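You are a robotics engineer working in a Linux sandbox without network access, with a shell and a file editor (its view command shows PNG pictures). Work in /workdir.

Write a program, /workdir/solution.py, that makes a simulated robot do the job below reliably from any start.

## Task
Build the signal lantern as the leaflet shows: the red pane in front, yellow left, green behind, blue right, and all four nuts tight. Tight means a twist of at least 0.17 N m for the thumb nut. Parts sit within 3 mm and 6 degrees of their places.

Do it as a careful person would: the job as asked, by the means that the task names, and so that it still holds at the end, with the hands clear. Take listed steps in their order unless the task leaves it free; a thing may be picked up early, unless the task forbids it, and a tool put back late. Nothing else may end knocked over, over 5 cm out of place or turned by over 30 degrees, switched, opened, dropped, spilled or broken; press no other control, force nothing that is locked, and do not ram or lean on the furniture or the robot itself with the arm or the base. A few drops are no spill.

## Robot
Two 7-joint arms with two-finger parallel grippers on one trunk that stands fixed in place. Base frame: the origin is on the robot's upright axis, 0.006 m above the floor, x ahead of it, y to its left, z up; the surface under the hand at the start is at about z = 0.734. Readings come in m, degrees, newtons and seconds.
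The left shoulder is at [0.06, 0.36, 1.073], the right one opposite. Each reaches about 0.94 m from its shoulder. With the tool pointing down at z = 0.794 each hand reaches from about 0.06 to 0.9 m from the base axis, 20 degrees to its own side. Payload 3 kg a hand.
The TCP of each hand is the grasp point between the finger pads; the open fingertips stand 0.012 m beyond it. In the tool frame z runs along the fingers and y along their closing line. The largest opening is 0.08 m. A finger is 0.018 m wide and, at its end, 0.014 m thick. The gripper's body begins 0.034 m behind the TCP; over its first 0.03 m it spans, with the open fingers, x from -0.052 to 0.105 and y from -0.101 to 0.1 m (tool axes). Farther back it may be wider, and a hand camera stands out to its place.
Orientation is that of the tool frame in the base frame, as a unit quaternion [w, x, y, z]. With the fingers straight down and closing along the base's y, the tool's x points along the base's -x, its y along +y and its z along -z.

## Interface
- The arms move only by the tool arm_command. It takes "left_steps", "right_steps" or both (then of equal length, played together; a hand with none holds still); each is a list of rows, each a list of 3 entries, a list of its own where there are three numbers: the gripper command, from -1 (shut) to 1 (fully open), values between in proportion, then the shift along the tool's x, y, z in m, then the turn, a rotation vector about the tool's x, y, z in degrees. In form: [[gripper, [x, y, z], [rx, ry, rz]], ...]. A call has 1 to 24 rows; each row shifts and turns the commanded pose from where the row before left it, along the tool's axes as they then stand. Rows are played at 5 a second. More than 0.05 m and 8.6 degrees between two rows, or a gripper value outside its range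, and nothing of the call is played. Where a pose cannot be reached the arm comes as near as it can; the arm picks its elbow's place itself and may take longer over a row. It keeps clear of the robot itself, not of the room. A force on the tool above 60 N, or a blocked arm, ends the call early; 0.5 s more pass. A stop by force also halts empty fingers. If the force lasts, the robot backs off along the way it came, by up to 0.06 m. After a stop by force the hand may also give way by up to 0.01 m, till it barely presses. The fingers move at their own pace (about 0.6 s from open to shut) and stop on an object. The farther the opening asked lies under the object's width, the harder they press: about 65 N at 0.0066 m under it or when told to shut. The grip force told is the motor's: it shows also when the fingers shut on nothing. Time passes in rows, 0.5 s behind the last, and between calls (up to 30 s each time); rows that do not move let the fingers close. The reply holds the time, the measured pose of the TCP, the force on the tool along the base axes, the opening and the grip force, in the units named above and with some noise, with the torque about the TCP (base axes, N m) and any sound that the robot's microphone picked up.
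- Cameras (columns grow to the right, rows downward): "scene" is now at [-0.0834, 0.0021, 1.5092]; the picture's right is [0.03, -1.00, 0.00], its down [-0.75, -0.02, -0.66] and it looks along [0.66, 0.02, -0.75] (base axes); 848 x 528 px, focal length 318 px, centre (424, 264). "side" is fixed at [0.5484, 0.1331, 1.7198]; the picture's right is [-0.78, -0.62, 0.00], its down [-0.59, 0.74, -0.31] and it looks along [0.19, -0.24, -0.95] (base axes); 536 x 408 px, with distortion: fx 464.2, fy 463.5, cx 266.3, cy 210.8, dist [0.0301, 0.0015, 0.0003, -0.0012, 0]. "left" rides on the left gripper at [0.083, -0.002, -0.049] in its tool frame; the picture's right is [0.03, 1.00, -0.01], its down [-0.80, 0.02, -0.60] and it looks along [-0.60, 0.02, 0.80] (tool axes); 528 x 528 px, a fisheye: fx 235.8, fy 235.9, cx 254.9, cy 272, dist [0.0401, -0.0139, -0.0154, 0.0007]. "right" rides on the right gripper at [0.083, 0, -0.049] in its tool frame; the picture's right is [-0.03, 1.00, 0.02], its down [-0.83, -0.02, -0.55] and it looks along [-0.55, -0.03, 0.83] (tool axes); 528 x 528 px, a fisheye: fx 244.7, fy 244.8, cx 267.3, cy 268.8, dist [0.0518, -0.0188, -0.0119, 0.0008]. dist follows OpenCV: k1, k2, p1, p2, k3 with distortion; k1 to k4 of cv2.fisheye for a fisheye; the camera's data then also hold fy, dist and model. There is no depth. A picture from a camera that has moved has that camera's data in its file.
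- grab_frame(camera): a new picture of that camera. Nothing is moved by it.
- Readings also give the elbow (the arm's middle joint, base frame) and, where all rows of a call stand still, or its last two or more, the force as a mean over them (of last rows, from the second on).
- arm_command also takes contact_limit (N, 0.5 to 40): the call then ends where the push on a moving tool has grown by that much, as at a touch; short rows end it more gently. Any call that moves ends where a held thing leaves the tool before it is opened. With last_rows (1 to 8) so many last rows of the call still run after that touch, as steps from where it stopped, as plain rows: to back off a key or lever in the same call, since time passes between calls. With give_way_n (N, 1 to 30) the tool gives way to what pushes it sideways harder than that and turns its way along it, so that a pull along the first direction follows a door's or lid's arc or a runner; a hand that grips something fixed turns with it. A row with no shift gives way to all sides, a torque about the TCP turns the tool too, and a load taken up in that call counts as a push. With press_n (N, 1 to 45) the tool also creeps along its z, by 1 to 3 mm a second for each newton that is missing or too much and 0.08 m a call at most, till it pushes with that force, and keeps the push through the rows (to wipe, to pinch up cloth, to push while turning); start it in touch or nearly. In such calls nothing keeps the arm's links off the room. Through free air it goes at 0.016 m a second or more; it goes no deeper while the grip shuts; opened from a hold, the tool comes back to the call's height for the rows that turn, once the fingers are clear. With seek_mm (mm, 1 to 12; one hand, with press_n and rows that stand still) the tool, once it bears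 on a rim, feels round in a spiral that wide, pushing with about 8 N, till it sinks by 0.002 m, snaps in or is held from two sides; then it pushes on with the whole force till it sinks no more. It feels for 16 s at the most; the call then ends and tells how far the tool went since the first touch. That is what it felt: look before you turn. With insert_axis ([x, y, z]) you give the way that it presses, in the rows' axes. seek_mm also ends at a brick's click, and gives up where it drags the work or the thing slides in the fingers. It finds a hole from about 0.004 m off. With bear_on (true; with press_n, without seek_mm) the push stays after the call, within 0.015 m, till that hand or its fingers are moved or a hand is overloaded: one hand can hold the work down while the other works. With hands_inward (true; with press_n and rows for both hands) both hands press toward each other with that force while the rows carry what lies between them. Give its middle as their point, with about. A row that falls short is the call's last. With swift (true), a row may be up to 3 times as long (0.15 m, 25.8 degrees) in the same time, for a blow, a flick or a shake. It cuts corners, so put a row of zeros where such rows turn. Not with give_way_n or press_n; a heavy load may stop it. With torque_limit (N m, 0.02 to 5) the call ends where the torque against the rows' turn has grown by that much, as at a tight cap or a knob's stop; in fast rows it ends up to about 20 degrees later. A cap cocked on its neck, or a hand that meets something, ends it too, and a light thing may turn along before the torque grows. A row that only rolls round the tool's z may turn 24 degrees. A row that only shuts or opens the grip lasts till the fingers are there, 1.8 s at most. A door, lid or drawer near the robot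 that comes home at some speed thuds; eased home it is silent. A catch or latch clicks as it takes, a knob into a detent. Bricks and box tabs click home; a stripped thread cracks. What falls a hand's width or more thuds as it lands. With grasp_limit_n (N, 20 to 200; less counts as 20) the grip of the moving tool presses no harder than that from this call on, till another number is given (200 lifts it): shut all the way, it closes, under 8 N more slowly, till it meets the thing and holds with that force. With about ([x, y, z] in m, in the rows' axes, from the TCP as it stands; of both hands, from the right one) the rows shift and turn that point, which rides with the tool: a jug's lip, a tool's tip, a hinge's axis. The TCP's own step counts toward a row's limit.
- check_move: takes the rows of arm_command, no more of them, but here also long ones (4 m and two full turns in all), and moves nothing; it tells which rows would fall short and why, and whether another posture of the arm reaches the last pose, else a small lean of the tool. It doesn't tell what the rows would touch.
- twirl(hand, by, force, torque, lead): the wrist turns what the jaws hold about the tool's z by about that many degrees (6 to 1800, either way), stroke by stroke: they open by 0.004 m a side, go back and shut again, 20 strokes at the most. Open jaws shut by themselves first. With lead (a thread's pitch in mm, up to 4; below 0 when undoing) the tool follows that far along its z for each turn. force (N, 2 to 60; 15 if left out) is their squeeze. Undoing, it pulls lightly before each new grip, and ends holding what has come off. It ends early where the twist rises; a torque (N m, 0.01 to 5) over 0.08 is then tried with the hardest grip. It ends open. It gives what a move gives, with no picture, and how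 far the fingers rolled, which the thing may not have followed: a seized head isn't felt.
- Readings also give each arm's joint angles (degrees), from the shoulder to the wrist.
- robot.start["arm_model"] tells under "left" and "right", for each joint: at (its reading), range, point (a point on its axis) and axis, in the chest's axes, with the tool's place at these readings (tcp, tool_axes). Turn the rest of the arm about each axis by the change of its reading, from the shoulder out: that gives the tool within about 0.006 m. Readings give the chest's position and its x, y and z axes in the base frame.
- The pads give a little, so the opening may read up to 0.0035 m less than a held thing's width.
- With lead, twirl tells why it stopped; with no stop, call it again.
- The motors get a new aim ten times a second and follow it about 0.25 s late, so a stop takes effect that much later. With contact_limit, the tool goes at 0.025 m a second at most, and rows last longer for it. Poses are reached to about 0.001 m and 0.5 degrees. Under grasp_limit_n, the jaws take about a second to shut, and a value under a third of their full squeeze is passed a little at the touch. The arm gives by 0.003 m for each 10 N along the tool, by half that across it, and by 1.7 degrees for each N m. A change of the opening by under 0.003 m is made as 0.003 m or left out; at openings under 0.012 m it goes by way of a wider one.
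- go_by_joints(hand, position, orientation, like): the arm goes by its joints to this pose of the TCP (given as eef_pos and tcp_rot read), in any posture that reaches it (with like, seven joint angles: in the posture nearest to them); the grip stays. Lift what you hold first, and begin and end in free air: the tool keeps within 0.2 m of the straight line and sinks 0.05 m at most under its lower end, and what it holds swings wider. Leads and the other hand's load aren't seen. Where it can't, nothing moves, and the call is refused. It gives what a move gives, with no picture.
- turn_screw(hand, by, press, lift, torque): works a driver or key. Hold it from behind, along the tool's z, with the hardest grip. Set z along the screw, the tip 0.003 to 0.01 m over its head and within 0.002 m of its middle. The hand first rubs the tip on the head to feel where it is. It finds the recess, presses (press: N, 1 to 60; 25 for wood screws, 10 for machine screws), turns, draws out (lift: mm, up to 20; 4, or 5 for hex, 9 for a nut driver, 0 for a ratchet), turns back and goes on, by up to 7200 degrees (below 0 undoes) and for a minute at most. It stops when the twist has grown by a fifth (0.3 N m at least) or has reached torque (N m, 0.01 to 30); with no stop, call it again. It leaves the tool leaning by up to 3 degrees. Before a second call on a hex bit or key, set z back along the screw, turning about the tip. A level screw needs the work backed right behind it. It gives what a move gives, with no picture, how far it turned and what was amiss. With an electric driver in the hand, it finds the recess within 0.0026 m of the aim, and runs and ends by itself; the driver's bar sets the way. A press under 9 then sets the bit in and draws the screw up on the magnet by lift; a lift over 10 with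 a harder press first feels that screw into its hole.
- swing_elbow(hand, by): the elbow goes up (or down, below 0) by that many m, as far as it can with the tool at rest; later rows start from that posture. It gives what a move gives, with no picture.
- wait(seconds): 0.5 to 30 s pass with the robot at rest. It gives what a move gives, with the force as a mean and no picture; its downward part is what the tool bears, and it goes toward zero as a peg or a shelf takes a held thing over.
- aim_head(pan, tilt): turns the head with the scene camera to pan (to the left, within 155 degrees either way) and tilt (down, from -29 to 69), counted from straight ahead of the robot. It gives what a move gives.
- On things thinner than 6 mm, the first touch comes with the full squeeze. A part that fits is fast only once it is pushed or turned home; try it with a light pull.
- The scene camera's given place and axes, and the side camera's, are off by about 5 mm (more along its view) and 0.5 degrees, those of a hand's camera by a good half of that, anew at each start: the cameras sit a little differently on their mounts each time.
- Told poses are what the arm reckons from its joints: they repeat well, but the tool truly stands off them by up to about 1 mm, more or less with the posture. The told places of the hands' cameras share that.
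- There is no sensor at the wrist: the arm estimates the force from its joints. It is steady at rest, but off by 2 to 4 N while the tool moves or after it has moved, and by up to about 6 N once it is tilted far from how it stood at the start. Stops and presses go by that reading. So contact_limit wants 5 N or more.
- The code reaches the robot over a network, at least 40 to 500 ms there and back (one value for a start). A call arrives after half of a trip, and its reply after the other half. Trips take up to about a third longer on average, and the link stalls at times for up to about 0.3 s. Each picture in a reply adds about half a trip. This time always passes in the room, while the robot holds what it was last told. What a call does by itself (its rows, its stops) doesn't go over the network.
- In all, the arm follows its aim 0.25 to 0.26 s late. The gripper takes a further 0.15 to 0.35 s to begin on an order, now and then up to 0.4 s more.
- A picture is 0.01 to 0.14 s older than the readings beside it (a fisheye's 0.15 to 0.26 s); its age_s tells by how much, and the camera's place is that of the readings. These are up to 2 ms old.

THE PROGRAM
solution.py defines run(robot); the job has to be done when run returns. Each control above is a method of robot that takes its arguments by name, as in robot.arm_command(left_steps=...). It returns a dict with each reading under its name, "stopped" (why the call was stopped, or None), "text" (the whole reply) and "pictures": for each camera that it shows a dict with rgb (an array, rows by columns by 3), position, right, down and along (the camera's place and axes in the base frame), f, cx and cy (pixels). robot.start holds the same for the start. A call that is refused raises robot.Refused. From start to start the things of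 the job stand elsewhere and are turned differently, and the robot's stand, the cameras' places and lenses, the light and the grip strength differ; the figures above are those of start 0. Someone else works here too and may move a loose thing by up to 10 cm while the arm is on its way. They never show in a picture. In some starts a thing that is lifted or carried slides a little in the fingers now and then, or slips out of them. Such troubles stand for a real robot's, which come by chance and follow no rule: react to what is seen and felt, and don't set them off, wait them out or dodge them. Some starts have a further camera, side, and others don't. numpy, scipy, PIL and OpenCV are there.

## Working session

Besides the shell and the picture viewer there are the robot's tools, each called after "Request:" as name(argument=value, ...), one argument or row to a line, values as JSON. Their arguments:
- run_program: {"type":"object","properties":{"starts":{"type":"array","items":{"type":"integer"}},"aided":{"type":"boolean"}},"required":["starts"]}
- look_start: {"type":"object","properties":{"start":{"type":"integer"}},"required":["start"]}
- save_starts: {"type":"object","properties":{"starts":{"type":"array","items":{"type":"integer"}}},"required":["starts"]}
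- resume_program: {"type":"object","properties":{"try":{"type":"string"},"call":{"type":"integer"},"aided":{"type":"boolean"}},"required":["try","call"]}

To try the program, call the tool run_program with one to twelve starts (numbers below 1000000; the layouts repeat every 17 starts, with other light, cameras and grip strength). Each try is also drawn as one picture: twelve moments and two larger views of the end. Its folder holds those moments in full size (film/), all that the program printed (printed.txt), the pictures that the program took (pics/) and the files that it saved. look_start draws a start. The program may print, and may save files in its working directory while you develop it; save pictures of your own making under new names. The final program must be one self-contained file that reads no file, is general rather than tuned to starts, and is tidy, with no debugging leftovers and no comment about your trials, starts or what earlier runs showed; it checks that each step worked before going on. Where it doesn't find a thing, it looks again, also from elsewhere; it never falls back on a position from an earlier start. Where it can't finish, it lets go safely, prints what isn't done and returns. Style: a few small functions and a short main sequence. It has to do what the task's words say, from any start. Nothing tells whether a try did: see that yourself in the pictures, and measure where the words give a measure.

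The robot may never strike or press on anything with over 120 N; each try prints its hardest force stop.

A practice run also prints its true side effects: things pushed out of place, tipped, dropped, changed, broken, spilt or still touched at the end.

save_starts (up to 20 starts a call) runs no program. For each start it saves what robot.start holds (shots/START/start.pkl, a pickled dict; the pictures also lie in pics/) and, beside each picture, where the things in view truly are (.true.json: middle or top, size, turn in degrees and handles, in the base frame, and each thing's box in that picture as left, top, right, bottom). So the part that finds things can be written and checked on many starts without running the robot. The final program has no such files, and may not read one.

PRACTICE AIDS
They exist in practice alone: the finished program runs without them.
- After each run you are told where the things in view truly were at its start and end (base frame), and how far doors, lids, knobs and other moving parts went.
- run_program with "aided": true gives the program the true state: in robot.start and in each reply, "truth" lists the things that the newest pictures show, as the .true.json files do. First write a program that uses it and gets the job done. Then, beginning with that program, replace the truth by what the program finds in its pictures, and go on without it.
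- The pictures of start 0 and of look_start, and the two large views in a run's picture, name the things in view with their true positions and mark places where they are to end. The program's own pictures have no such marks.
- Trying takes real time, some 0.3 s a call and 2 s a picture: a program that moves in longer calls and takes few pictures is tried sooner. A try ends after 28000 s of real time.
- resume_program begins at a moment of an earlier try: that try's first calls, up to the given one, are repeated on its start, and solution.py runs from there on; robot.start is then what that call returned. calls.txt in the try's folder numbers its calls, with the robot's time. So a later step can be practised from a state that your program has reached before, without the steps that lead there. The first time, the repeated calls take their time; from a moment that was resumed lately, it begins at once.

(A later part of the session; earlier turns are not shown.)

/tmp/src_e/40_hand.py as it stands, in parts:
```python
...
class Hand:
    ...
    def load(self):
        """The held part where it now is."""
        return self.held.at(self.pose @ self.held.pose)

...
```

```bash
cd /workdir && cat > dev/tw.py <<'EOF'
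import sys,re,glob,pickle,numpy as np
for d in sorted(sum((glob.glob(f'/workdir/runs/{r}_start*') for r in sys.argv[1:]),[])):
    V={int(f[-8:-4]):f for f in glob.glob(d+'/v*.pkl')}
    def yaw(k): R=pickle.load(open(V[k],'rb'))['base'][0]; return np.degrees(np.arctan2(R[1,0],R[0,0]))
    out=[];tw=[]
    for l in open(d+'/log.txt'):
        m=re.match(r'\[(\d+)\] (twists|tight|tighten) (\S+)',l)
        if not m: continue
        k=int(m[1])
        if m[2]=='twists': tw.append(m[3].lstrip('0'))
        elif m[2]=='tighten': h=m[3][0]
        else:
            a=max(j for j in V if j<k); b=sorted(j for j in V if j>k)
            out.append('%s %s (%s)'%(h,' '.join(tw),'%.0f'%((yaw(b[2])-yaw(a)+180)%360-180) if len(b)>2 else '?')); tw=[]
    print(d[-3:],' | '.join(out))
EOF
python3 dev/tw.py 032 040 045; L=runs/045_start711/log.txt; n=$(grep -n "fitted? roof" $L | tail -1 | cut -d: -f1); sed -n "$n,\$p" $L | grep -E "TROUBLE|take |set down|spot roof|route|tight |slid|push" | grep -v "\] slide 0\|\] slide 1" | cut -c1-150 | head -50
```

```text
346 l .13 .1 .21 .32 (-0) | r .01 -0.02 -0.01 -0.04 .0 -0.01 .0 -0.02 .01 -0.02 -0.01 -0.02 .52 (-0) | l .22 .43 (-0) | r .06 -0.02 .01 -0.01 -0.02 .0 .36 (?)
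349 r -0.04 -0.01 -0.02 -0.01 -0.01 .01 -0.01 -0.03 -0.01 -0.01 -0.01 -0.02 .28 .14 .33 (-1) | l .3 (-1) | l .26 .34 (-2) | r -0.01 -0.02 -0.01 -0.01 .01 .14 .4 (?)
350 l .33 (-0) | r -0.07 .01 .0 -0.02 .01 .02 .0 .0 -0.01 .0 -0.01 -0.18 .0 -0.03 .01 -0.02 -0.01 -0.01 .32 (0) | r -0.05 .01 -0.01 -0.01 -0.01 -0.01 .04 .5 (0) | l .23 .22 .38 (?)
352 l .13 .46 (-0) | r .05 .21 .09 .44 (-0) | r -0.05 -0.05 .01 -0.03 -0.03 .01 .2 .28 .35 (0) | l .2 .21 .26 .29 (?)
517 l .0 -0.02 .0 -0.01 -0.01 -0.01 .39 (-1) | r -0.06 .29 .44 (-0) | l -0.11 -0.02 -0.02 -0.02 -0.03 -0.02 .15 .2 .49 (-0) | r .28 .09 .4 (?)
525 l .24 .39 (-2) | r .52 (-1) | r .38 (-2) | l .2 .26 .38 (?)
601 r .0 .01 .0 -0.02 .0 .02 .2 .25 .42 (0) | r .0 .01 .01 .0 -0.01 -0.01 .37 (-0) | l .01 -0.04 -0.03 -0.04 .0 -0.01 .0 .0 -0.02 .01 -0.01 .0 .44 (0) | l .51 (?)
615 r .33 (-0) | l -0.02 -0.01 .0 -0.02 .0 -0.01 .15 .48 (-0) | l .41 (-0) | r .46 (?)
627 l .19 .28 .21 .33 (-18) | r .29 .25 (-11) | r .14 .29 .16 .05 .18 .14 .36 (-10) | l .17 .16 -0.04 .17 .28 .32 (?)
698 l .29 .39 (-1) | r .18 .23 .37 (-0) | l .29 .35 (-1) | r .14 .38 (?)
699 r .0 .01 -0.04 -0.01 -0.01 .0 -0.03 .01 .01 -0.02 -0.01 .0 .24 .3 (-2) | l .33 (-1) | r .0 .01 .01 .0 -0.01 .01 .02 .02 -0.01 -0.01 -0.02 -0.03 .04 .33 (-1) | l .11 .24 .28 (?)
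701 l .0 .02 .01 .07 .01 .0 .0 .0 .12 .0 .02 -0.01 .01 -0.02 -0.03 .03 -0.01 -0.02 .0 -0.02 -0.02 -0.02 .02 -0.06 -0.01 -0.02 .0 .01 -0.03 .07 .21 .36 (-0) | l -0.01 .0 .01 -0.01 -0.01 .13 .0 .01 -0.02 .01 -0.01 .0 -0.03 -0.01 .03 -0.03 -0.02 .0 -0.01 -0.03 .06 .0 .0 -0.01 -0.03 -0.01 .01 .05 .08 .07 .21 .29 (-1) | r .33 (-1) | r .35 (?)
704 l -0.12 .52 (-0) | r .23 .12 .07 .32 (0) | r .27 .3 (0) | l -0.01 .1 .33 (?)
706 r .28 .13 .37 (0) | l .19 .14 .32 (-0) | r .32 (-0) | l .44 (?)
709 l .04 .14 .32 (0) | r -0.01 .0 .0 -0.01 -0.01 -0.01 -0.03 .0 -0.01 -0.02 .02 -0.02 -0.02 -0.02 .0 -0.01 -0.01 -0.01 .26 .38 (-0) | l .14 .23 .35 (-0) | r -0.01 -0.01 -0.01 -0.01 -0.01 -0.01 .15 .07 .44 (?)
710 r .56 (-0) | r .04 .01 -0.01 -0.02 -0.02 -0.02 .11 .45 (0) | l .42 (0) | l .0 .47 (?)
711 r .12 .16 .44 (-0) | r .34 (-0) | l -0.01 .0 -0.01 .0 .0 -0.01 .36 (-0) | l .02 .05 .01 -0.01 -0.03 -0.01 .01 -0.02 -0.01 .0 .07 -0.01 .0 -0.02 .01 -0.03 .02 -0.04 .36 (?)
713 l .05 .05 .0 .22 .27 .31 (-0) | l .19 .46 (0) | r .42 (0) | r .06 .2 .28 .43 (?)
[549] take nut left 2 0.0 0.1441 lean 0.0 0.0
[657] tight 2376
[664] spot roof [0.77 0.77] [ 0.264 -0.383  0.   ] 
[664] take nut left -5 0.0 0.2061 lean 0.0 0.0
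[765] tight 2376
[772] spot roof [0.888] [ 0.254 -1.157  0.   ] 
[772] take nut left -64 0.0 0.3408 lean 0.0 0.0
[787] TROUBLE the left hand was stopped: stopped in row 8 (left hand): the held thing left the tool; the commanded pose is now the measured one
[826] spot roof [0.835] [0.25  0.005 0.   ] 
[826] take nut left -7 0.0 0.2959 lean 0.0 0.0
[941] tight 2376
[948] spot roof [0.772 0.772] [ 0.243 -0.509 -0.001] 
[1115] take nut left -60 14.0 0.1648 lean 0.0 0.0087
[1301] take nut left -60 10.0 0.1636 lean 0.0 -0.0089
[1322] TROUBLE the left hand was stopped: stopped in row 21 (left hand): the held thing left the tool; the commanded pose is now the measured one
[1362] spot roof [0.788 0.788] [ 0.485 -0.387  0.   ] 
[1535] take nut right -132 46.0 0.0744 lean 0.0 0.0063
[1713] TROUBLE no hand can get at the nut
[1758] spot roof [0.784 0.784] [-0.006 -0.016 -0.   ] 
[1920] TROUBLE no hand can get at the nut
[1960] spot roof [0.772 0.772] [ 0.082  0.    -0.   ] 
[2122] TROUBLE no hand can get at the nut
[2161] spot roof [0.776 0.777] [ 0.018  0.039 -0.   ] 
[2167] take nut left 23 48.0 0.0402 lean 18.0 -0.0037
[2190] set down nut [ 0.688 -0.288  1.375] 24.0
[2193] take nut left 2 0.0 0.2947 lean 0.0 0.0
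[2351] tight 2376
[2358] spot roof [0.79 0.79] [0.216 0.29  0.   ] 
```

```bash
cd /workdir && ls && wc -l src/*.py && cat src/80_fitting.py
```

```text
__pycache__
dev
mk.sh
pics
rs.sh
runs
shots
solution.py
src
start0
tools_truth.py
  112 src/10_geometry.py
  316 src/20_camera.py
  252 src/30_parts.py
  177 src/40_hand.py
  158 src/50_bench.py
  188 src/60_grips.py
  297 src/70_handling.py
  214 src/80_fitting.py
   89 src/90_main.py
 1803 total
# ---------------------------------------------------------------- fitting a part

def seat(held, x):
    """The held part shifted and turned in the tool's frame."""
    return held.at(Pose(turn(x[3:6]), np.multiply(x[:3], MM)) @ held.pose)


def seat_spread(held):
    return (3, 0.5, 3, 0.4, 4, 0.4) if held.name in ("post", *PANES) else (3, 0.5, 3, 1, 4, 3)


def follow_slide(bench, hand, views):
    """Finds the held part again, which may have slid or swung between the pads."""
    held, others = hand.held, bench.things()

    def tried(start):
        slid = seat(held, start)
        x, edges = fit(lambda x: [(view, held.at(hand.pose @ seat(slid, x).pose), others) for view in views],
                       seat_spread(held), (6, 4, 2.5, 1.5))
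        return agreement(edges) - 0.07 * any(start), seat(slid, x)

    options = [tried((x, 0, z, 0, pitch, 0)) for x in (0, -5, 5) for z in (0, 7) for pitch in (0, -7, 7, -14, 14)]
    hand.held = max(options, key=FIRST)[1]
    DBG('slide', options[0][0], max(options, key=FIRST)[0], (hand.held.point(KINDS[held.name].hold * UP) - held.point(KINDS[held.name].hold * UP)) * 1000, turn_of(hand.held.pose.R @ held.pose.R.T))


def sight(bench, hand):
    """Measures the lantern, and the held part against it, with the cameras of both hands."""
    own, second = bench.look(hand), bench.look(bench.other(hand))
    if hand.held:
        check_hold(hand)
        follow_slide(bench, hand, [own, second])
    held, base = hand.held, bench.base

    def sightings(x):
        bench.base = base.at(base.pose.moved(x[6:9] * MM, x[9] * UP))
        hand.held = held and seat(held, x)
        things = [*([hand.load()] if held else []), *bench.lantern()]
        return [(view, thing, [other for other in things + bench.loose if other is not thing])
                for thing in things for view in (own, second.shifted(x[10:] * MM))
                if thing is things[0] or thing.name in ("base", "post", "roof")]

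    x, edges = fit(sightings, [*seat_spread(held or base), 2, 2, 0.5, 1.5, 1, 1, 1], (6, 4, 2.5, 1.5, 1.5))
    DBG('sight', x.round(2), round(agreement(edges[2 if held else 0:]), 2), [round(agreement([e]), 2) for e in edges])
    DBG('     base', TRUTH(bench.base), '| held', held and TRUTH(hand.load()))
    if agreement(edges[2 if held else 0:]) < 0.45:
        bench.base = base
        raise Trouble("the lantern is no longer where it was")
    return [own, second.shifted(x[10:] * MM)]


def see_play(bench, views):
    """Measures how the posts and the roof sit within their play."""
    things = bench.things() + [hand.load() for hand in bench.hands if hand.held]
    for index, part in enumerate(things[1:1 + len(bench.fitted)]):
        if part.name in ("post", "roof"):
            others = [thing for thing in things if thing is not part]
            seen = refine(part, views, others, (0.15, 0.15, 0.1, 0, 0, 1.5), (4, 2.5, 1.5, 1.5))[0]
            bench.fitted[index] = part.at(bench.base.pose.inverse() @ seen.pose)
            DBG('     play', part.name, bench.fitted[index].pose.p / bench.size, wrap(yaw_of(bench.fitted[index].pose.R), 90))


def between_posts(bench, place):
    """A pane's place, lined up with the grooves of its two posts."""
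    ends = []
    for end in place.outer(np.array([(-40, 0, 100), (40, 0, 100)]) * bench.size):
        post = min((part for part in bench.fitted if part.name == "post"), key=lambda part: norm(part.pose.p - end))
        ends.append(min(post.point(circle(9, 101, 4)), key=lambda groove: norm(groove - end)))
    way, middle = ends[1] - ends[0], (ends[0] + ends[1]) / 2
    return Pose(about_z(np.degrees(np.arctan2(way[1], way[0]))), (*middle[:2], place.p[2]))


def lower(hand, home):
    """Lowers the hand by touch toward the height home: slowly where its part enters and where it lands."""
    kind = KINDS[hand.held.name]
    entered = max(kind.entry * hand.held.size - 5 * MM, 3 * MM)
    for height, speed, extra in ((entered, 0.005, 0), (3 * MM, 0.02, 3), (-kind.push * 0.6 * MM, 0.005, 0)):
        drop = hand.aim.p[2] - home - height
        if drop > 0.1 * MM and not hand.feel(hand.aim.raised(-drop), speed, kind.push + extra):
            break
    check_hold(hand)


def insert(bench, hand):
    """Lowers the held part into a free place of the lantern, and gives that place."""
    name = hand.held.name
    entry = KINDS[name].entry * bench.size
    place = bench.base.pose.inverse() @ choose_goal(bench, hand, bench.goals(name))

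    def tool(height=0.0):
        exact = between_posts(bench, place) if name in PANES else place
        return (bench.base.pose @ exact @ hand.held.pose.inverse()).raised(height)

    def is_home(attempt):
        DBG('home?', name, (hand.pose.p - tool().p) * 1000)
        return -3 * MM < hand.pose.p[2] - tool().p[2] < (1.5 + 0.2 * attempt) * MM

    bench.bring(hand, tool(entry + 0.025))
    bench.stand_by(bench.other(hand))
    sight(bench, hand)
    for attempt, (x, y) in enumerate([(0, 0), (0, 0), (MM, 0), (-MM, 0), (0, MM), (0, -MM)]):
        hand.go(tool(entry + 6 * MM), speed=0.05)
        views = sight(bench, hand)
        if name in PANES:
            see_play(bench, views)
        hand.settle(tool(entry + 2 * MM) @ Pose(None, (x, y, 0)))
        lower(hand, tool().p[2])
        if not is_home(attempt):
            sight(bench, hand)
        if not is_home(attempt):
            lower(hand, tool().p[2])
        if is_home(attempt):
            return place
        hand.feel(hand.aim.raised(tool(entry + 6 * MM).p[2] - hand.aim.p[2]), 0.02, 40)
    raise Trouble(f"the {name} does not go into its place")


def is_fitted(bench, part, views):
    """Whether the pictures show the part, which is posed in the base's frame."""
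    others = [other.at(bench.base.pose @ other.pose) for other in bench.fitted if other is not part]
    score, seen = rated(part.at(bench.base.pose @ part.pose), views, [bench.base, *others, *bench.loose])
    DBG('fitted?', part.name, score, (seen.pose.p - bench.base.pose.outer(part.pose.p)) * 1000, [0], TRUTH(seen))
    return score > (0.35 if part.name in PANES else 0.55)


def fit_part(bench, name):
    hand = fetch(bench, name)
    place = insert(bench, hand)
    bench.fitted.append(hand.held.at(place))
    release(hand, hand.held)
    hand.width = 0.08
    hand.go(hand.within_reach(hand.aim.raised(max(bench.level + 0.16 - hand.aim.p[2], 0.01))), speed=0.1)
    views = sight(bench, hand)
    if not is_fitted(bench, bench.fitted[-1], views):
        raise Trouble(f"the {name} is not seen in its place")
    bench.checked = len(bench.fitted)
    see_play(bench, views)


# ---------------------------------------------------------------- tightening a nut

def nut_grip(bench, nut, angle):
    """The tool's pose on a fitted nut, turned by angle from where its back is toward the chimney."""
    stud = bench.base.pose.outer(nut.point(KINDS["nut"].hold * UP))
    x, y, _ = bench.base.pose.p - stud
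    return Pose(pointing_down(np.degrees(np.arctan2(y, x)) + angle), stud)


def reach_nut(bench, nut):
    """Sets the open jaws of a hand round the nut. Gives the hand, and the angles between which it can turn."""
    angles = {hand: [angle for angle in range(54, -55, -6) if hand.reaches(nut_grip(bench, nut, angle))]
              for hand in bench.hands}
    hand = max(angles, key=lambda hand: len(angles[hand]) - abs(hand.heading(nut_grip(bench, nut, 0))[1]) / 200)
    if len(angles[hand]) < 10:
        raise Trouble("no hand can turn the nut")
    first, last = angles[hand][0], angles[hand][-1]
    DBG('tighten', hand.side, first, last, hand.heading(nut_grip(bench, nut, 0))[1])
    hand.width = 0.08
    bench.bring(hand, nut_grip(bench, nut, first).raised(0.04))
    bench.stand_by(bench.other(hand))
    sight(bench, hand)
    hand.width = open_width(nut, 6 * MM)
    hand.go(nut_grip(bench, nut, first).raised(0.015), speed=0.05)
    if not hand.feel(nut_grip(bench, nut, first), 0.02, 8):
        raise Trouble("the fingers met something beside the nut")
    return hand, first, last


def regrip(hand, nut, tool):
    """Lets go of the nut, turns back to the pose of the tool and grips it again."""
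    hand.width = open_width(nut, 6 * MM)
    rows = hand.pause(1) + hand.rolls(turn_of(hand.aim.R.T @ tool.R)[2], 23) + hand.rows_to(tool, 0.02) + hand.pause(1)
    hand.width = 0
    if not hand.play(rows + hand.pause(2), grasp_limit_n=40) or not grips_it(hand, nut):
        raise Trouble("the nut is not on its stud")


def nip_up(hand, nut):
    """Turns the nut on a little with the hardest grip, and gives the twist that it has borne.

    The arm's reading drifts with every move, so the twist is measured by how far it falls as the jaws open.
    """
    hand.jaws(0, grasp_limit_n=200)
    hand.play(hand.rolls(9, 3))
    loaded = hand.twist
    hand.jaws(open_width(nut, 4 * MM))
    DBG('twists', loaded - hand.twist, hand.twist)
    return loaded - hand.twist


def tighten(bench, nut):
    """Runs the nut down its stud stroke by stroke, and nips it up where it begins to resist."""
    hand, first, last = reach_nut(bench, nut)
    sweep, seated = first - last, ROOF_TOP * nut.size
    surplus = 0.0  # by how much the twists that were measured add up to more than is asked
    for turned in range(0, 4000, sweep):
        regrip(hand, nut, nut_grip(bench, nut, first))
        pace = 22 if nut.pose.p[2] > seated + 1.5 * MM else 12
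        if hand.play(hand.rows_to(hand.aim.raised(-0.7 * MM), 0.02) + hand.rolls(sweep, pace), torque_limit=0.3):
            nut.pose = nut.pose.raised(max(-PITCH * sweep / 360, seated - nut.pose.p[2]))
            if turned < 2700:
                continue
        regrip(hand, nut, nut_grip(bench, nut, first))
        for _ in range(6):
            surplus += max(nip_up(hand, nut) - 1.15 * TIGHT, 0)
            if surplus > 0.1:
                DBG('tight', turned)
                bench.tight.append(nut)
                release(hand, nut)
                hand.jaws(0.08)
                return find_lantern(bench, [bench.look(hand), bench.look(bench.other(hand))])
    raise Trouble("the nut does not get tight")
```

```bash
cd /workdir && cat src/70_handling.py
```

```text
# ---------------------------------------------------------------- taking and setting down

def wick(view, candle):
    """Above 0 if a dark speck shows in the middle of the candle's top, below 0 if none does."""
    tones = view.colours(view.pixels(candle.point(grid((-4, -4), (4.1, 4.1), 0.5, 52))), view.tones)[..., 1]
    return (np.median(tones) - tones.min() - 0.3) * (unit(candle.local(view.pose.p) - 50 * UP)[2] > 0.5)


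def right_end(part, lead, views, others):
    """The part, turned end for end if the pictures show it so and outweigh the lead from earlier ones."""
    if part.name == "candle":
        return max(part, part.flipped(), key=lambda end: sum(wick(view, end) for view in views))
    score, flipped = rated(part.flipped(), views, others)
    lead += rated(part, views, others)[0] - score
    part.lead, flipped.lead = lead, -lead
    return part if lead >= 0 else flipped


def spot(bench, part, views, others, radius=0.02):
    """The part as the pictures show it now, within radius of where it was last seen; else None."""
    kind, ratings = KINDS[part.name], [rated(part, views, others)]
    if ratings[0][0] < 0.8:
        area = around(part.middle(), radius)
        guesses = [(bench.model(part.name, tilt, part.bottom()), area) for tilt in {0, *kind.falls}]
        for near in bench.find(guesses, views, 1, others, radius / 3):
            poses = twins(near.pose, kind.repeat) + ([] if near.stands() else twins(near.flipped().pose, kind.repeat))
            ratings.append(rated(part.at(likest(poses, part.pose)), views, others))
    score, seen = max(ratings, key=FIRST)
    DBG('spot', part.name, [s for s, _ in ratings], (seen.middle() - part.middle()) * 1000, TRUTH(seen))
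    if score < 0.62:
        return None
    return right_end(seen, part.lead, views, others) if kind.ends else seen


def confirm(bench, hand, part, tool, radius=0.02):
    """Notes and gives a loose part as it shows from that pose of the tool and, if it has fallen, from two sides."""
    hand.width = 0.08
    sides = () if part.is_plumb() else (0, 110)
    views = [bench.look_at(hand, part.middle(), -hand.sign * yaw, -15, 18, 0.24) for yaw in sides]
    bench.bring(hand, tool)
    seen = spot(bench, part, [*views, bench.look(hand)], bench.things(but=part), radius)
    if seen is None:
        raise Trouble(f"the {part.name} is no longer where it was")
    bench.replace(part, seen)
    return seen


def has_moved(part, seen):
    return norm(seen.pose.p - part.pose.p) > 6 * MM or norm(turn_of(seen.pose.R.T @ part.pose.R)) > 10


def find_lantern(bench, views):
    """Finds the lantern again by its roof or, while that is not on, by its base."""
    top = next((part for part in bench.lantern() if part.name == "roof"), bench.base)
    seen = spot(bench, top, views, [thing for thing in bench.things() if thing.name != top.name], 0.12)
    if seen:
        turned, lead = faced(seen, views)
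        seen = turned if top is bench.base and lead > 0.5 else seen
        bench.base = bench.base.at(seen.pose @ top.pose.inverse() @ bench.base.pose)


def grips_it(hand, part):
    kind = KINDS[part.name]
    return 0.8 * (kind.flat or kind.width) * part.size - 1.5 * MM < hand.opening < open_width(part, 2 * MM)


def check_hold(hand):
    part = hand.held
    if not grips_it(hand, part):
        hand.held = None
        raise Trouble(f"the {part.name} is not in the {hand.side} hand")


def take(bench, plan):
    """Grips the part and lifts it a little. If it is seen to have shifted, only notes that."""
    part, hand, grip = plan.part, plan.hand, plan.stance @ plan.grip
    DBG('take', part.name, hand.side, round(hand.heading(part.pose @ grip)[1]), 180 - tilt_of((part.pose @ grip).R), hand.spare(part.pose @ grip), 'lean', tilt_of(plan.stance.R), plan.grip.p[0])
    tool = part.pose @ grip
    back = UP if abs(tool.R[2, 1]) < 0.15 else -tool.R[:, 2]
    over = tool.moved(0.055 * back)
    if part.name in PANES:  # from straight behind only its edge would show
        over = max((over @ Pose(None, (0, y, 0)) for y in (-0.035, 0.035)), key=lambda p: hand.spare(p) + 9 * p.p[2])
    seen = confirm(bench, hand, part, over)
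    if has_moved(part, seen):
        return False
    hand.jaws(clear_width(part))
    hand.go(hand.within_reach((seen.pose @ grip).moved(0.05 * back)))
    hand.settle((seen.pose @ grip).moved(0.027 * back), 0.5 * MM)
    if not hand.feel(hand.aim.moved(-0.027 * back), 0.025, 8):
        hand.blocked.append(tool)
        raise Trouble(f"the fingers met something beside the {part.name}")
    hand.jaws(0, grasp_limit_n=40)
    hand.play(hand.pause(3))
    hand.held = part.at(plan.grip.inverse())
    check_hold(hand)
    bench.replace(seen)
    hand.feel(hand.aim.raised(0.028), 0.025, 40)
    check_hold(hand)
    return True


def release(hand, part):
    hand.jaws(clear_width(part))
    hand.held = None
    if not hand.feel(hand.aim.raised(0.025), 0.025, 10):
        raise Trouble(f"the fingers do not come off the {part.name}")
    hand.go(hand.within_reach(hand.aim.raised(0.03)), speed=0.1)


def choose_goal(bench, hand, goals):
    cost, goal = easiest_goal(bench, hand, hand.held, hand.held.pose.inverse(), goals)
    if cost == np.inf:
        raise Trouble(f"the {hand.held.name} cannot be placed as it sits in the hand")
    return goal


def set_down(bench, hand, goals):
    """Puts the held part on the table at the easiest of the goals."""
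    part, goal = hand.held, choose_goal(bench, hand, goals)
    tool = goal @ part.pose.inverse()
    bench.bring(hand, tool.raised(0.06))
    check_hold(hand)
    if hand.feel(tool.raised(0.01), 0.025, 8):
        hand.feel(tool.raised(-0.008), 0.008, 6)
    check_hold(hand)
    DBG('set down', part.name, (hand.pose.p - tool.p) * 1000, 180 - tilt_of(tool.R))
    if hand.pose.p[2] - tool.p[2] > 0.014:
        raise Trouble(f"something is in the way under the {part.name}")
    bench.replace(None, part.at(goal))
    release(hand, part)


def draw_base(bench, site):
    """Hooks shut fingers into the base's ring and draws it toward the site, as far as the gripper has room."""
    base, others = bench.base, bench.things(but=bench.base)
    shifts, options = np.linspace(0, site - base.pose.p, 7), []
    for hand, yaw, pitch, lean in itertools.product(bench.hands, QUARTERS, (0, -6, 6), (0, -15, 15)):
        hook = base.pose @ Pose(pointing_down(yaw, pitch, lean), (PLATE_TOP * base.size + 17 * MM) * UP)
        cost = strain(hand, hook, 0.03)
        if cost < np.inf:
            costs = np.maximum.accumulate([crowding(bench, hand, hook.moved(s), 0, others) for s in shifts])
            options += [(cost + costs[k] - 2 * k, hand, hook, shifts[k]) for k in range(1, len(shifts))]
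    cost, hand, hook, shift = min(options, key=FIRST, default=(np.inf,) * 4)
    if cost == np.inf:
        raise Trouble("no hand can get at the base")
    DBG('draw', hand.side, cost, hand.spare(hook), shift)
    hand.width = 0
    bench.bring(hand, hook.raised(0.1))
    if hand.feel(hook, 0.025, 8):
        hand.feel(hook.moved(shift + 7 * MM * unit(shift)), 0.02, 35)
        hand.feel(hand.aim.moved(-7 * MM * unit(shift)), 0.02, 35)
    hand.feel(hand.within_reach(hand.aim.raised(0.06)), 0.025, 15)
    hand.width = 0.08


def make_room(bench):
    """Slides the base to where both hands can work on it, unless it stands there already."""
    for _ in range(8):
        base, (site, in_the_way) = bench.base, building_site(bench)
        DBG('site', site, base.pose.p, [part.name for part in in_the_way])
        if norm(site - base.pose.p) < 0.015:
            return
        if in_the_way:
            part, track = in_the_way[0], [base.at(Pose(base.pose.R, p)) for p in np.linspace(base.pose.p, site, 4)]
            carry_out(bench, plan_grip(bench, part, free_spots(bench, part, 0, track), grips(part, 48)), part.name)
        else:
            draw_base(bench, site)
            hand = min(bench.hands, key=lambda hand: norm(hand.pose.p - site))
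            bench.base = base.at(base.pose.moved((hand.pose.p - base.pose.p) * FLAT))
            find_lantern(bench, [bench.look_at(hand, bench.base.point(50 * UP), 0, 0, 30, 0.2)])
    raise Trouble("the base cannot be moved to where it can be worked on")


def overhang(bench, hand, flat):
    """A berth at that hand's side of the table from which a flat pane juts out, to be taken by its faces."""
    view = bench.look_at(hand, np.array([0.44, hand.sign * 0.58, bench.level]), -hand.sign * 45, -25, 0, 0.2)
    known, seen = bench.rim.points, find_table([view], bench.level)
    bench.rim = ConvexHull(np.vstack([known[hand.sign * known[:, 1] < 0.3], seen]))
    bench.stand_by(hand, [hand.shoulder])
    corner, berths = seen[np.argmax(seen @ (-1, hand.sign))], []
    for x, yaw in itertools.product((0.06, 0.11), (0, 20)):
        *outward, offset = max(bench.rim.equations, key=lambda line: line @ (corner[0] + x, corner[1], 1))
        point = corner + (x, 0) - np.multiply(outward, (corner + (x, 0)) @ outward + offset + 8 * MM)
        berths.append(Pose(about_z(np.degrees(np.arctan2(-outward[0], outward[1])) + hand.sign * yaw), (*point, 0)))
    efforts = [plan_move(bench, flat.at(berth @ flat.pose)).effort for berth in berths]
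    DBG('side', corner, [(*berth.p[:2], yaw_of(berth.R)) for berth in berths], efforts)
    if min(efforts) == np.inf:
        raise Trouble(f"the {flat.name} pane cannot be taken at the table's rim")
    return berths[np.argmin(efforts)]


def slide_way(bench, flat, start, others):
    """The berths through which a part is slid: into the open, or else toward the rim and, from close by, over it."""
    def toll(berth):
        slid = flat.at(berth @ flat.pose)
        over = Pose(pointing_down(0), slid.middle() + 0.07 * UP)
        if bench.inside(berth.p) < min(0.04, bench.inside(start.p)):
            return np.inf
        rooms = {thing: thing.distance(over.p[None])[0] for thing in others}
        rubs = sum(max(0, 15 - slid.gap([thing]) / MM) for thing, room in rooms.items() if room < 0.11)
        return rubs + 60 * max(0, 0.06 - min(rooms.values())) + 100 * max(0, -bench.hands[side].spare(over))

    side = int(start.p[1] < bench.base.pose.p[1] + 0.05)
    if flat.name not in PANES:
        return route(start, free_spots(bench, flat)[side], toll)
    end = overhang(bench, bench.hands[side], flat)
    if norm(end.p - start.p) < 0.14:
        return [start, likest(twins(end, 180), start)]
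    return route(start, end @ Pose(None, (0, -0.09, 0)), toll)


def touches(part, lift):
    """(opening, tool pose) for the ways to set the fingertips on a part whose top lies lift over its middle."""
    middle = part.local(part.middle())
    points = [(0, part.point((1.4 * x, 0, k * middle[2]))) for x in KINDS[part.name].sides for k in (1, 0.3, 1.7)]
    points = [(0.045, part.middle())] * (part.name in PANES) + points[:1 if middle[2] < 30 else 9]
    tools = [Pose(pointing_down(yaw, pitch), lift * UP) @ Pose(None, (-0.009 * np.sign(pitch), 0, -0.012))
             for yaw in range(0, 360, 15) for pitch in (0, -20, 20, -40, 40)]
    return [(opening, tool.moved(point)) for opening, point in points for tool in tools]


def plan_slide(bench, part, way, lift):
    """The hand, its opening and the tool's poses that get the part farthest along the way.

    Shut fingers cannot steer a part, so they go a short stretch only.
    """
    def effort(hand, opening, tool):
        cost = strain(hand, tool, 0.03)
        return cost if cost == np.inf else cost + 2 * crowding(bench, hand, tool, opening, others)

    others, slides = bench.things(but=part), []
    options = [(hand, *touch) for hand in bench.hands for touch in touches(part, lift)]
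    for hand, opening, touch in sorted(options, key=lambda option: effort(*option) - 400 * option[1])[:250]:
        tools = [berth @ way[0].inverse() @ touch for berth in way[:None if opening else 7]]
        efforts = list(itertools.takewhile(np.isfinite, (effort(hand, opening, tool) for tool in tools)))
        if len(efforts) > 1:
            slides.append((np.mean(efforts) - 3 * len(efforts) - 100 * opening, hand, opening, tools[:len(efforts)]))
    if not slides:
        raise Trouble(f"no hand can get at the {part.name}")
    return min(slides, key=FIRST)[1:]


def slide_free(bench, part):
    """Slides a fallen part under the fingertips toward where it can be taken."""
    flat = bench.model(part.name, round(tilt_of(part.pose.R)) if part.is_plumb() else 90, bench.level)
    way = slide_way(bench, flat, Pose(part.berth().R, part.middle() * FLAT), bench.things(but=part))
    hand, opening, tools = plan_slide(bench, part, way, flat.middle()[2] - bench.level)
    DBG('route', np.array([(*pose.p[:2] * 1000, yaw_of(pose.R)) for pose in way[:len(tools)]]).round().astype(int).tolist().__repr__(), hand.side, 180 - tilt_of(tools[0].R), opening, len(way))
    seen = confirm(bench, hand, part, tools[0].raised(0.09))
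    if has_moved(part, seen):
        return
    hand.width = opening
    hand.go(hand.within_reach(tools[0].raised(0.07)))
    hand.feel(tools[0].raised(-5 * MM), 0.015, 6)
    rows = [row for tool in tools[:0:-2][::-1] for row in hand.rows_to(tool, 0.05, 4)]
    hand.play(hand.pause(3) + rows, press_n=10, insert_axis=(-tools[0].R[2]).tolist())
    berth = hand.pose @ tools[0].inverse() @ way[0]
    slid = flat.at(Pose(about_z(yaw_of(berth.R)), berth.p * FLAT) @ flat.pose)
    bench.replace(seen, slid)
    hand.go(hand.within_reach(hand.pose.raised(0.03)), speed=0.05)
    confirm(bench, hand, slid, hand.pose.raised(0.06), 0.05)


def carry_out(bench, plan, name):
    """Takes the part and, unless it is bound for the lantern, sets it down again."""
    if plan.hand is None:
        raise Trouble(f"no {name} is to be seen that a hand can get at")
    if take(bench, plan) and plan.part.at(plan.goals[0]).bottom() < bench.level + 5 * MM:
        set_down(bench, plan.hand, plan.goals)


def fetch(bench, name):
    """The hand that has taken such a part, in a grip that suits its place."""
    for _ in range(14):
        for hand in bench.hands:
            if hand.held and hand.held.name == name and hand.held.pose.R[2, 2] < -0.7:
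                return hand
            if hand.held:
                put_aside(bench, hand)
        parts = [part for part in bench.loose if part.name == name]
        plan = Plan()
        for part in sorted(parts, key=Thing.stands, reverse=True):
            if part.stands() or plan.hand is None:
                plan = min(plan, plan_move(bench, part))
        fallen = [part for part in parts if tilt_of(part.pose.R) > 1 or name == "nut"]
        if plan.hand is None and fallen:
            slide_free(bench, fallen[0])
        else:
            carry_out(bench, plan, name)
    raise Trouble(f"no grip on the {name} suits its place")


def put_aside(bench, hand):
    tilts = {0, *KINDS[hand.held.name].falls}
    set_down(bench, hand, [goal for tilt in tilts for goal in free_spots(bench, hand.held, tilt)])
```

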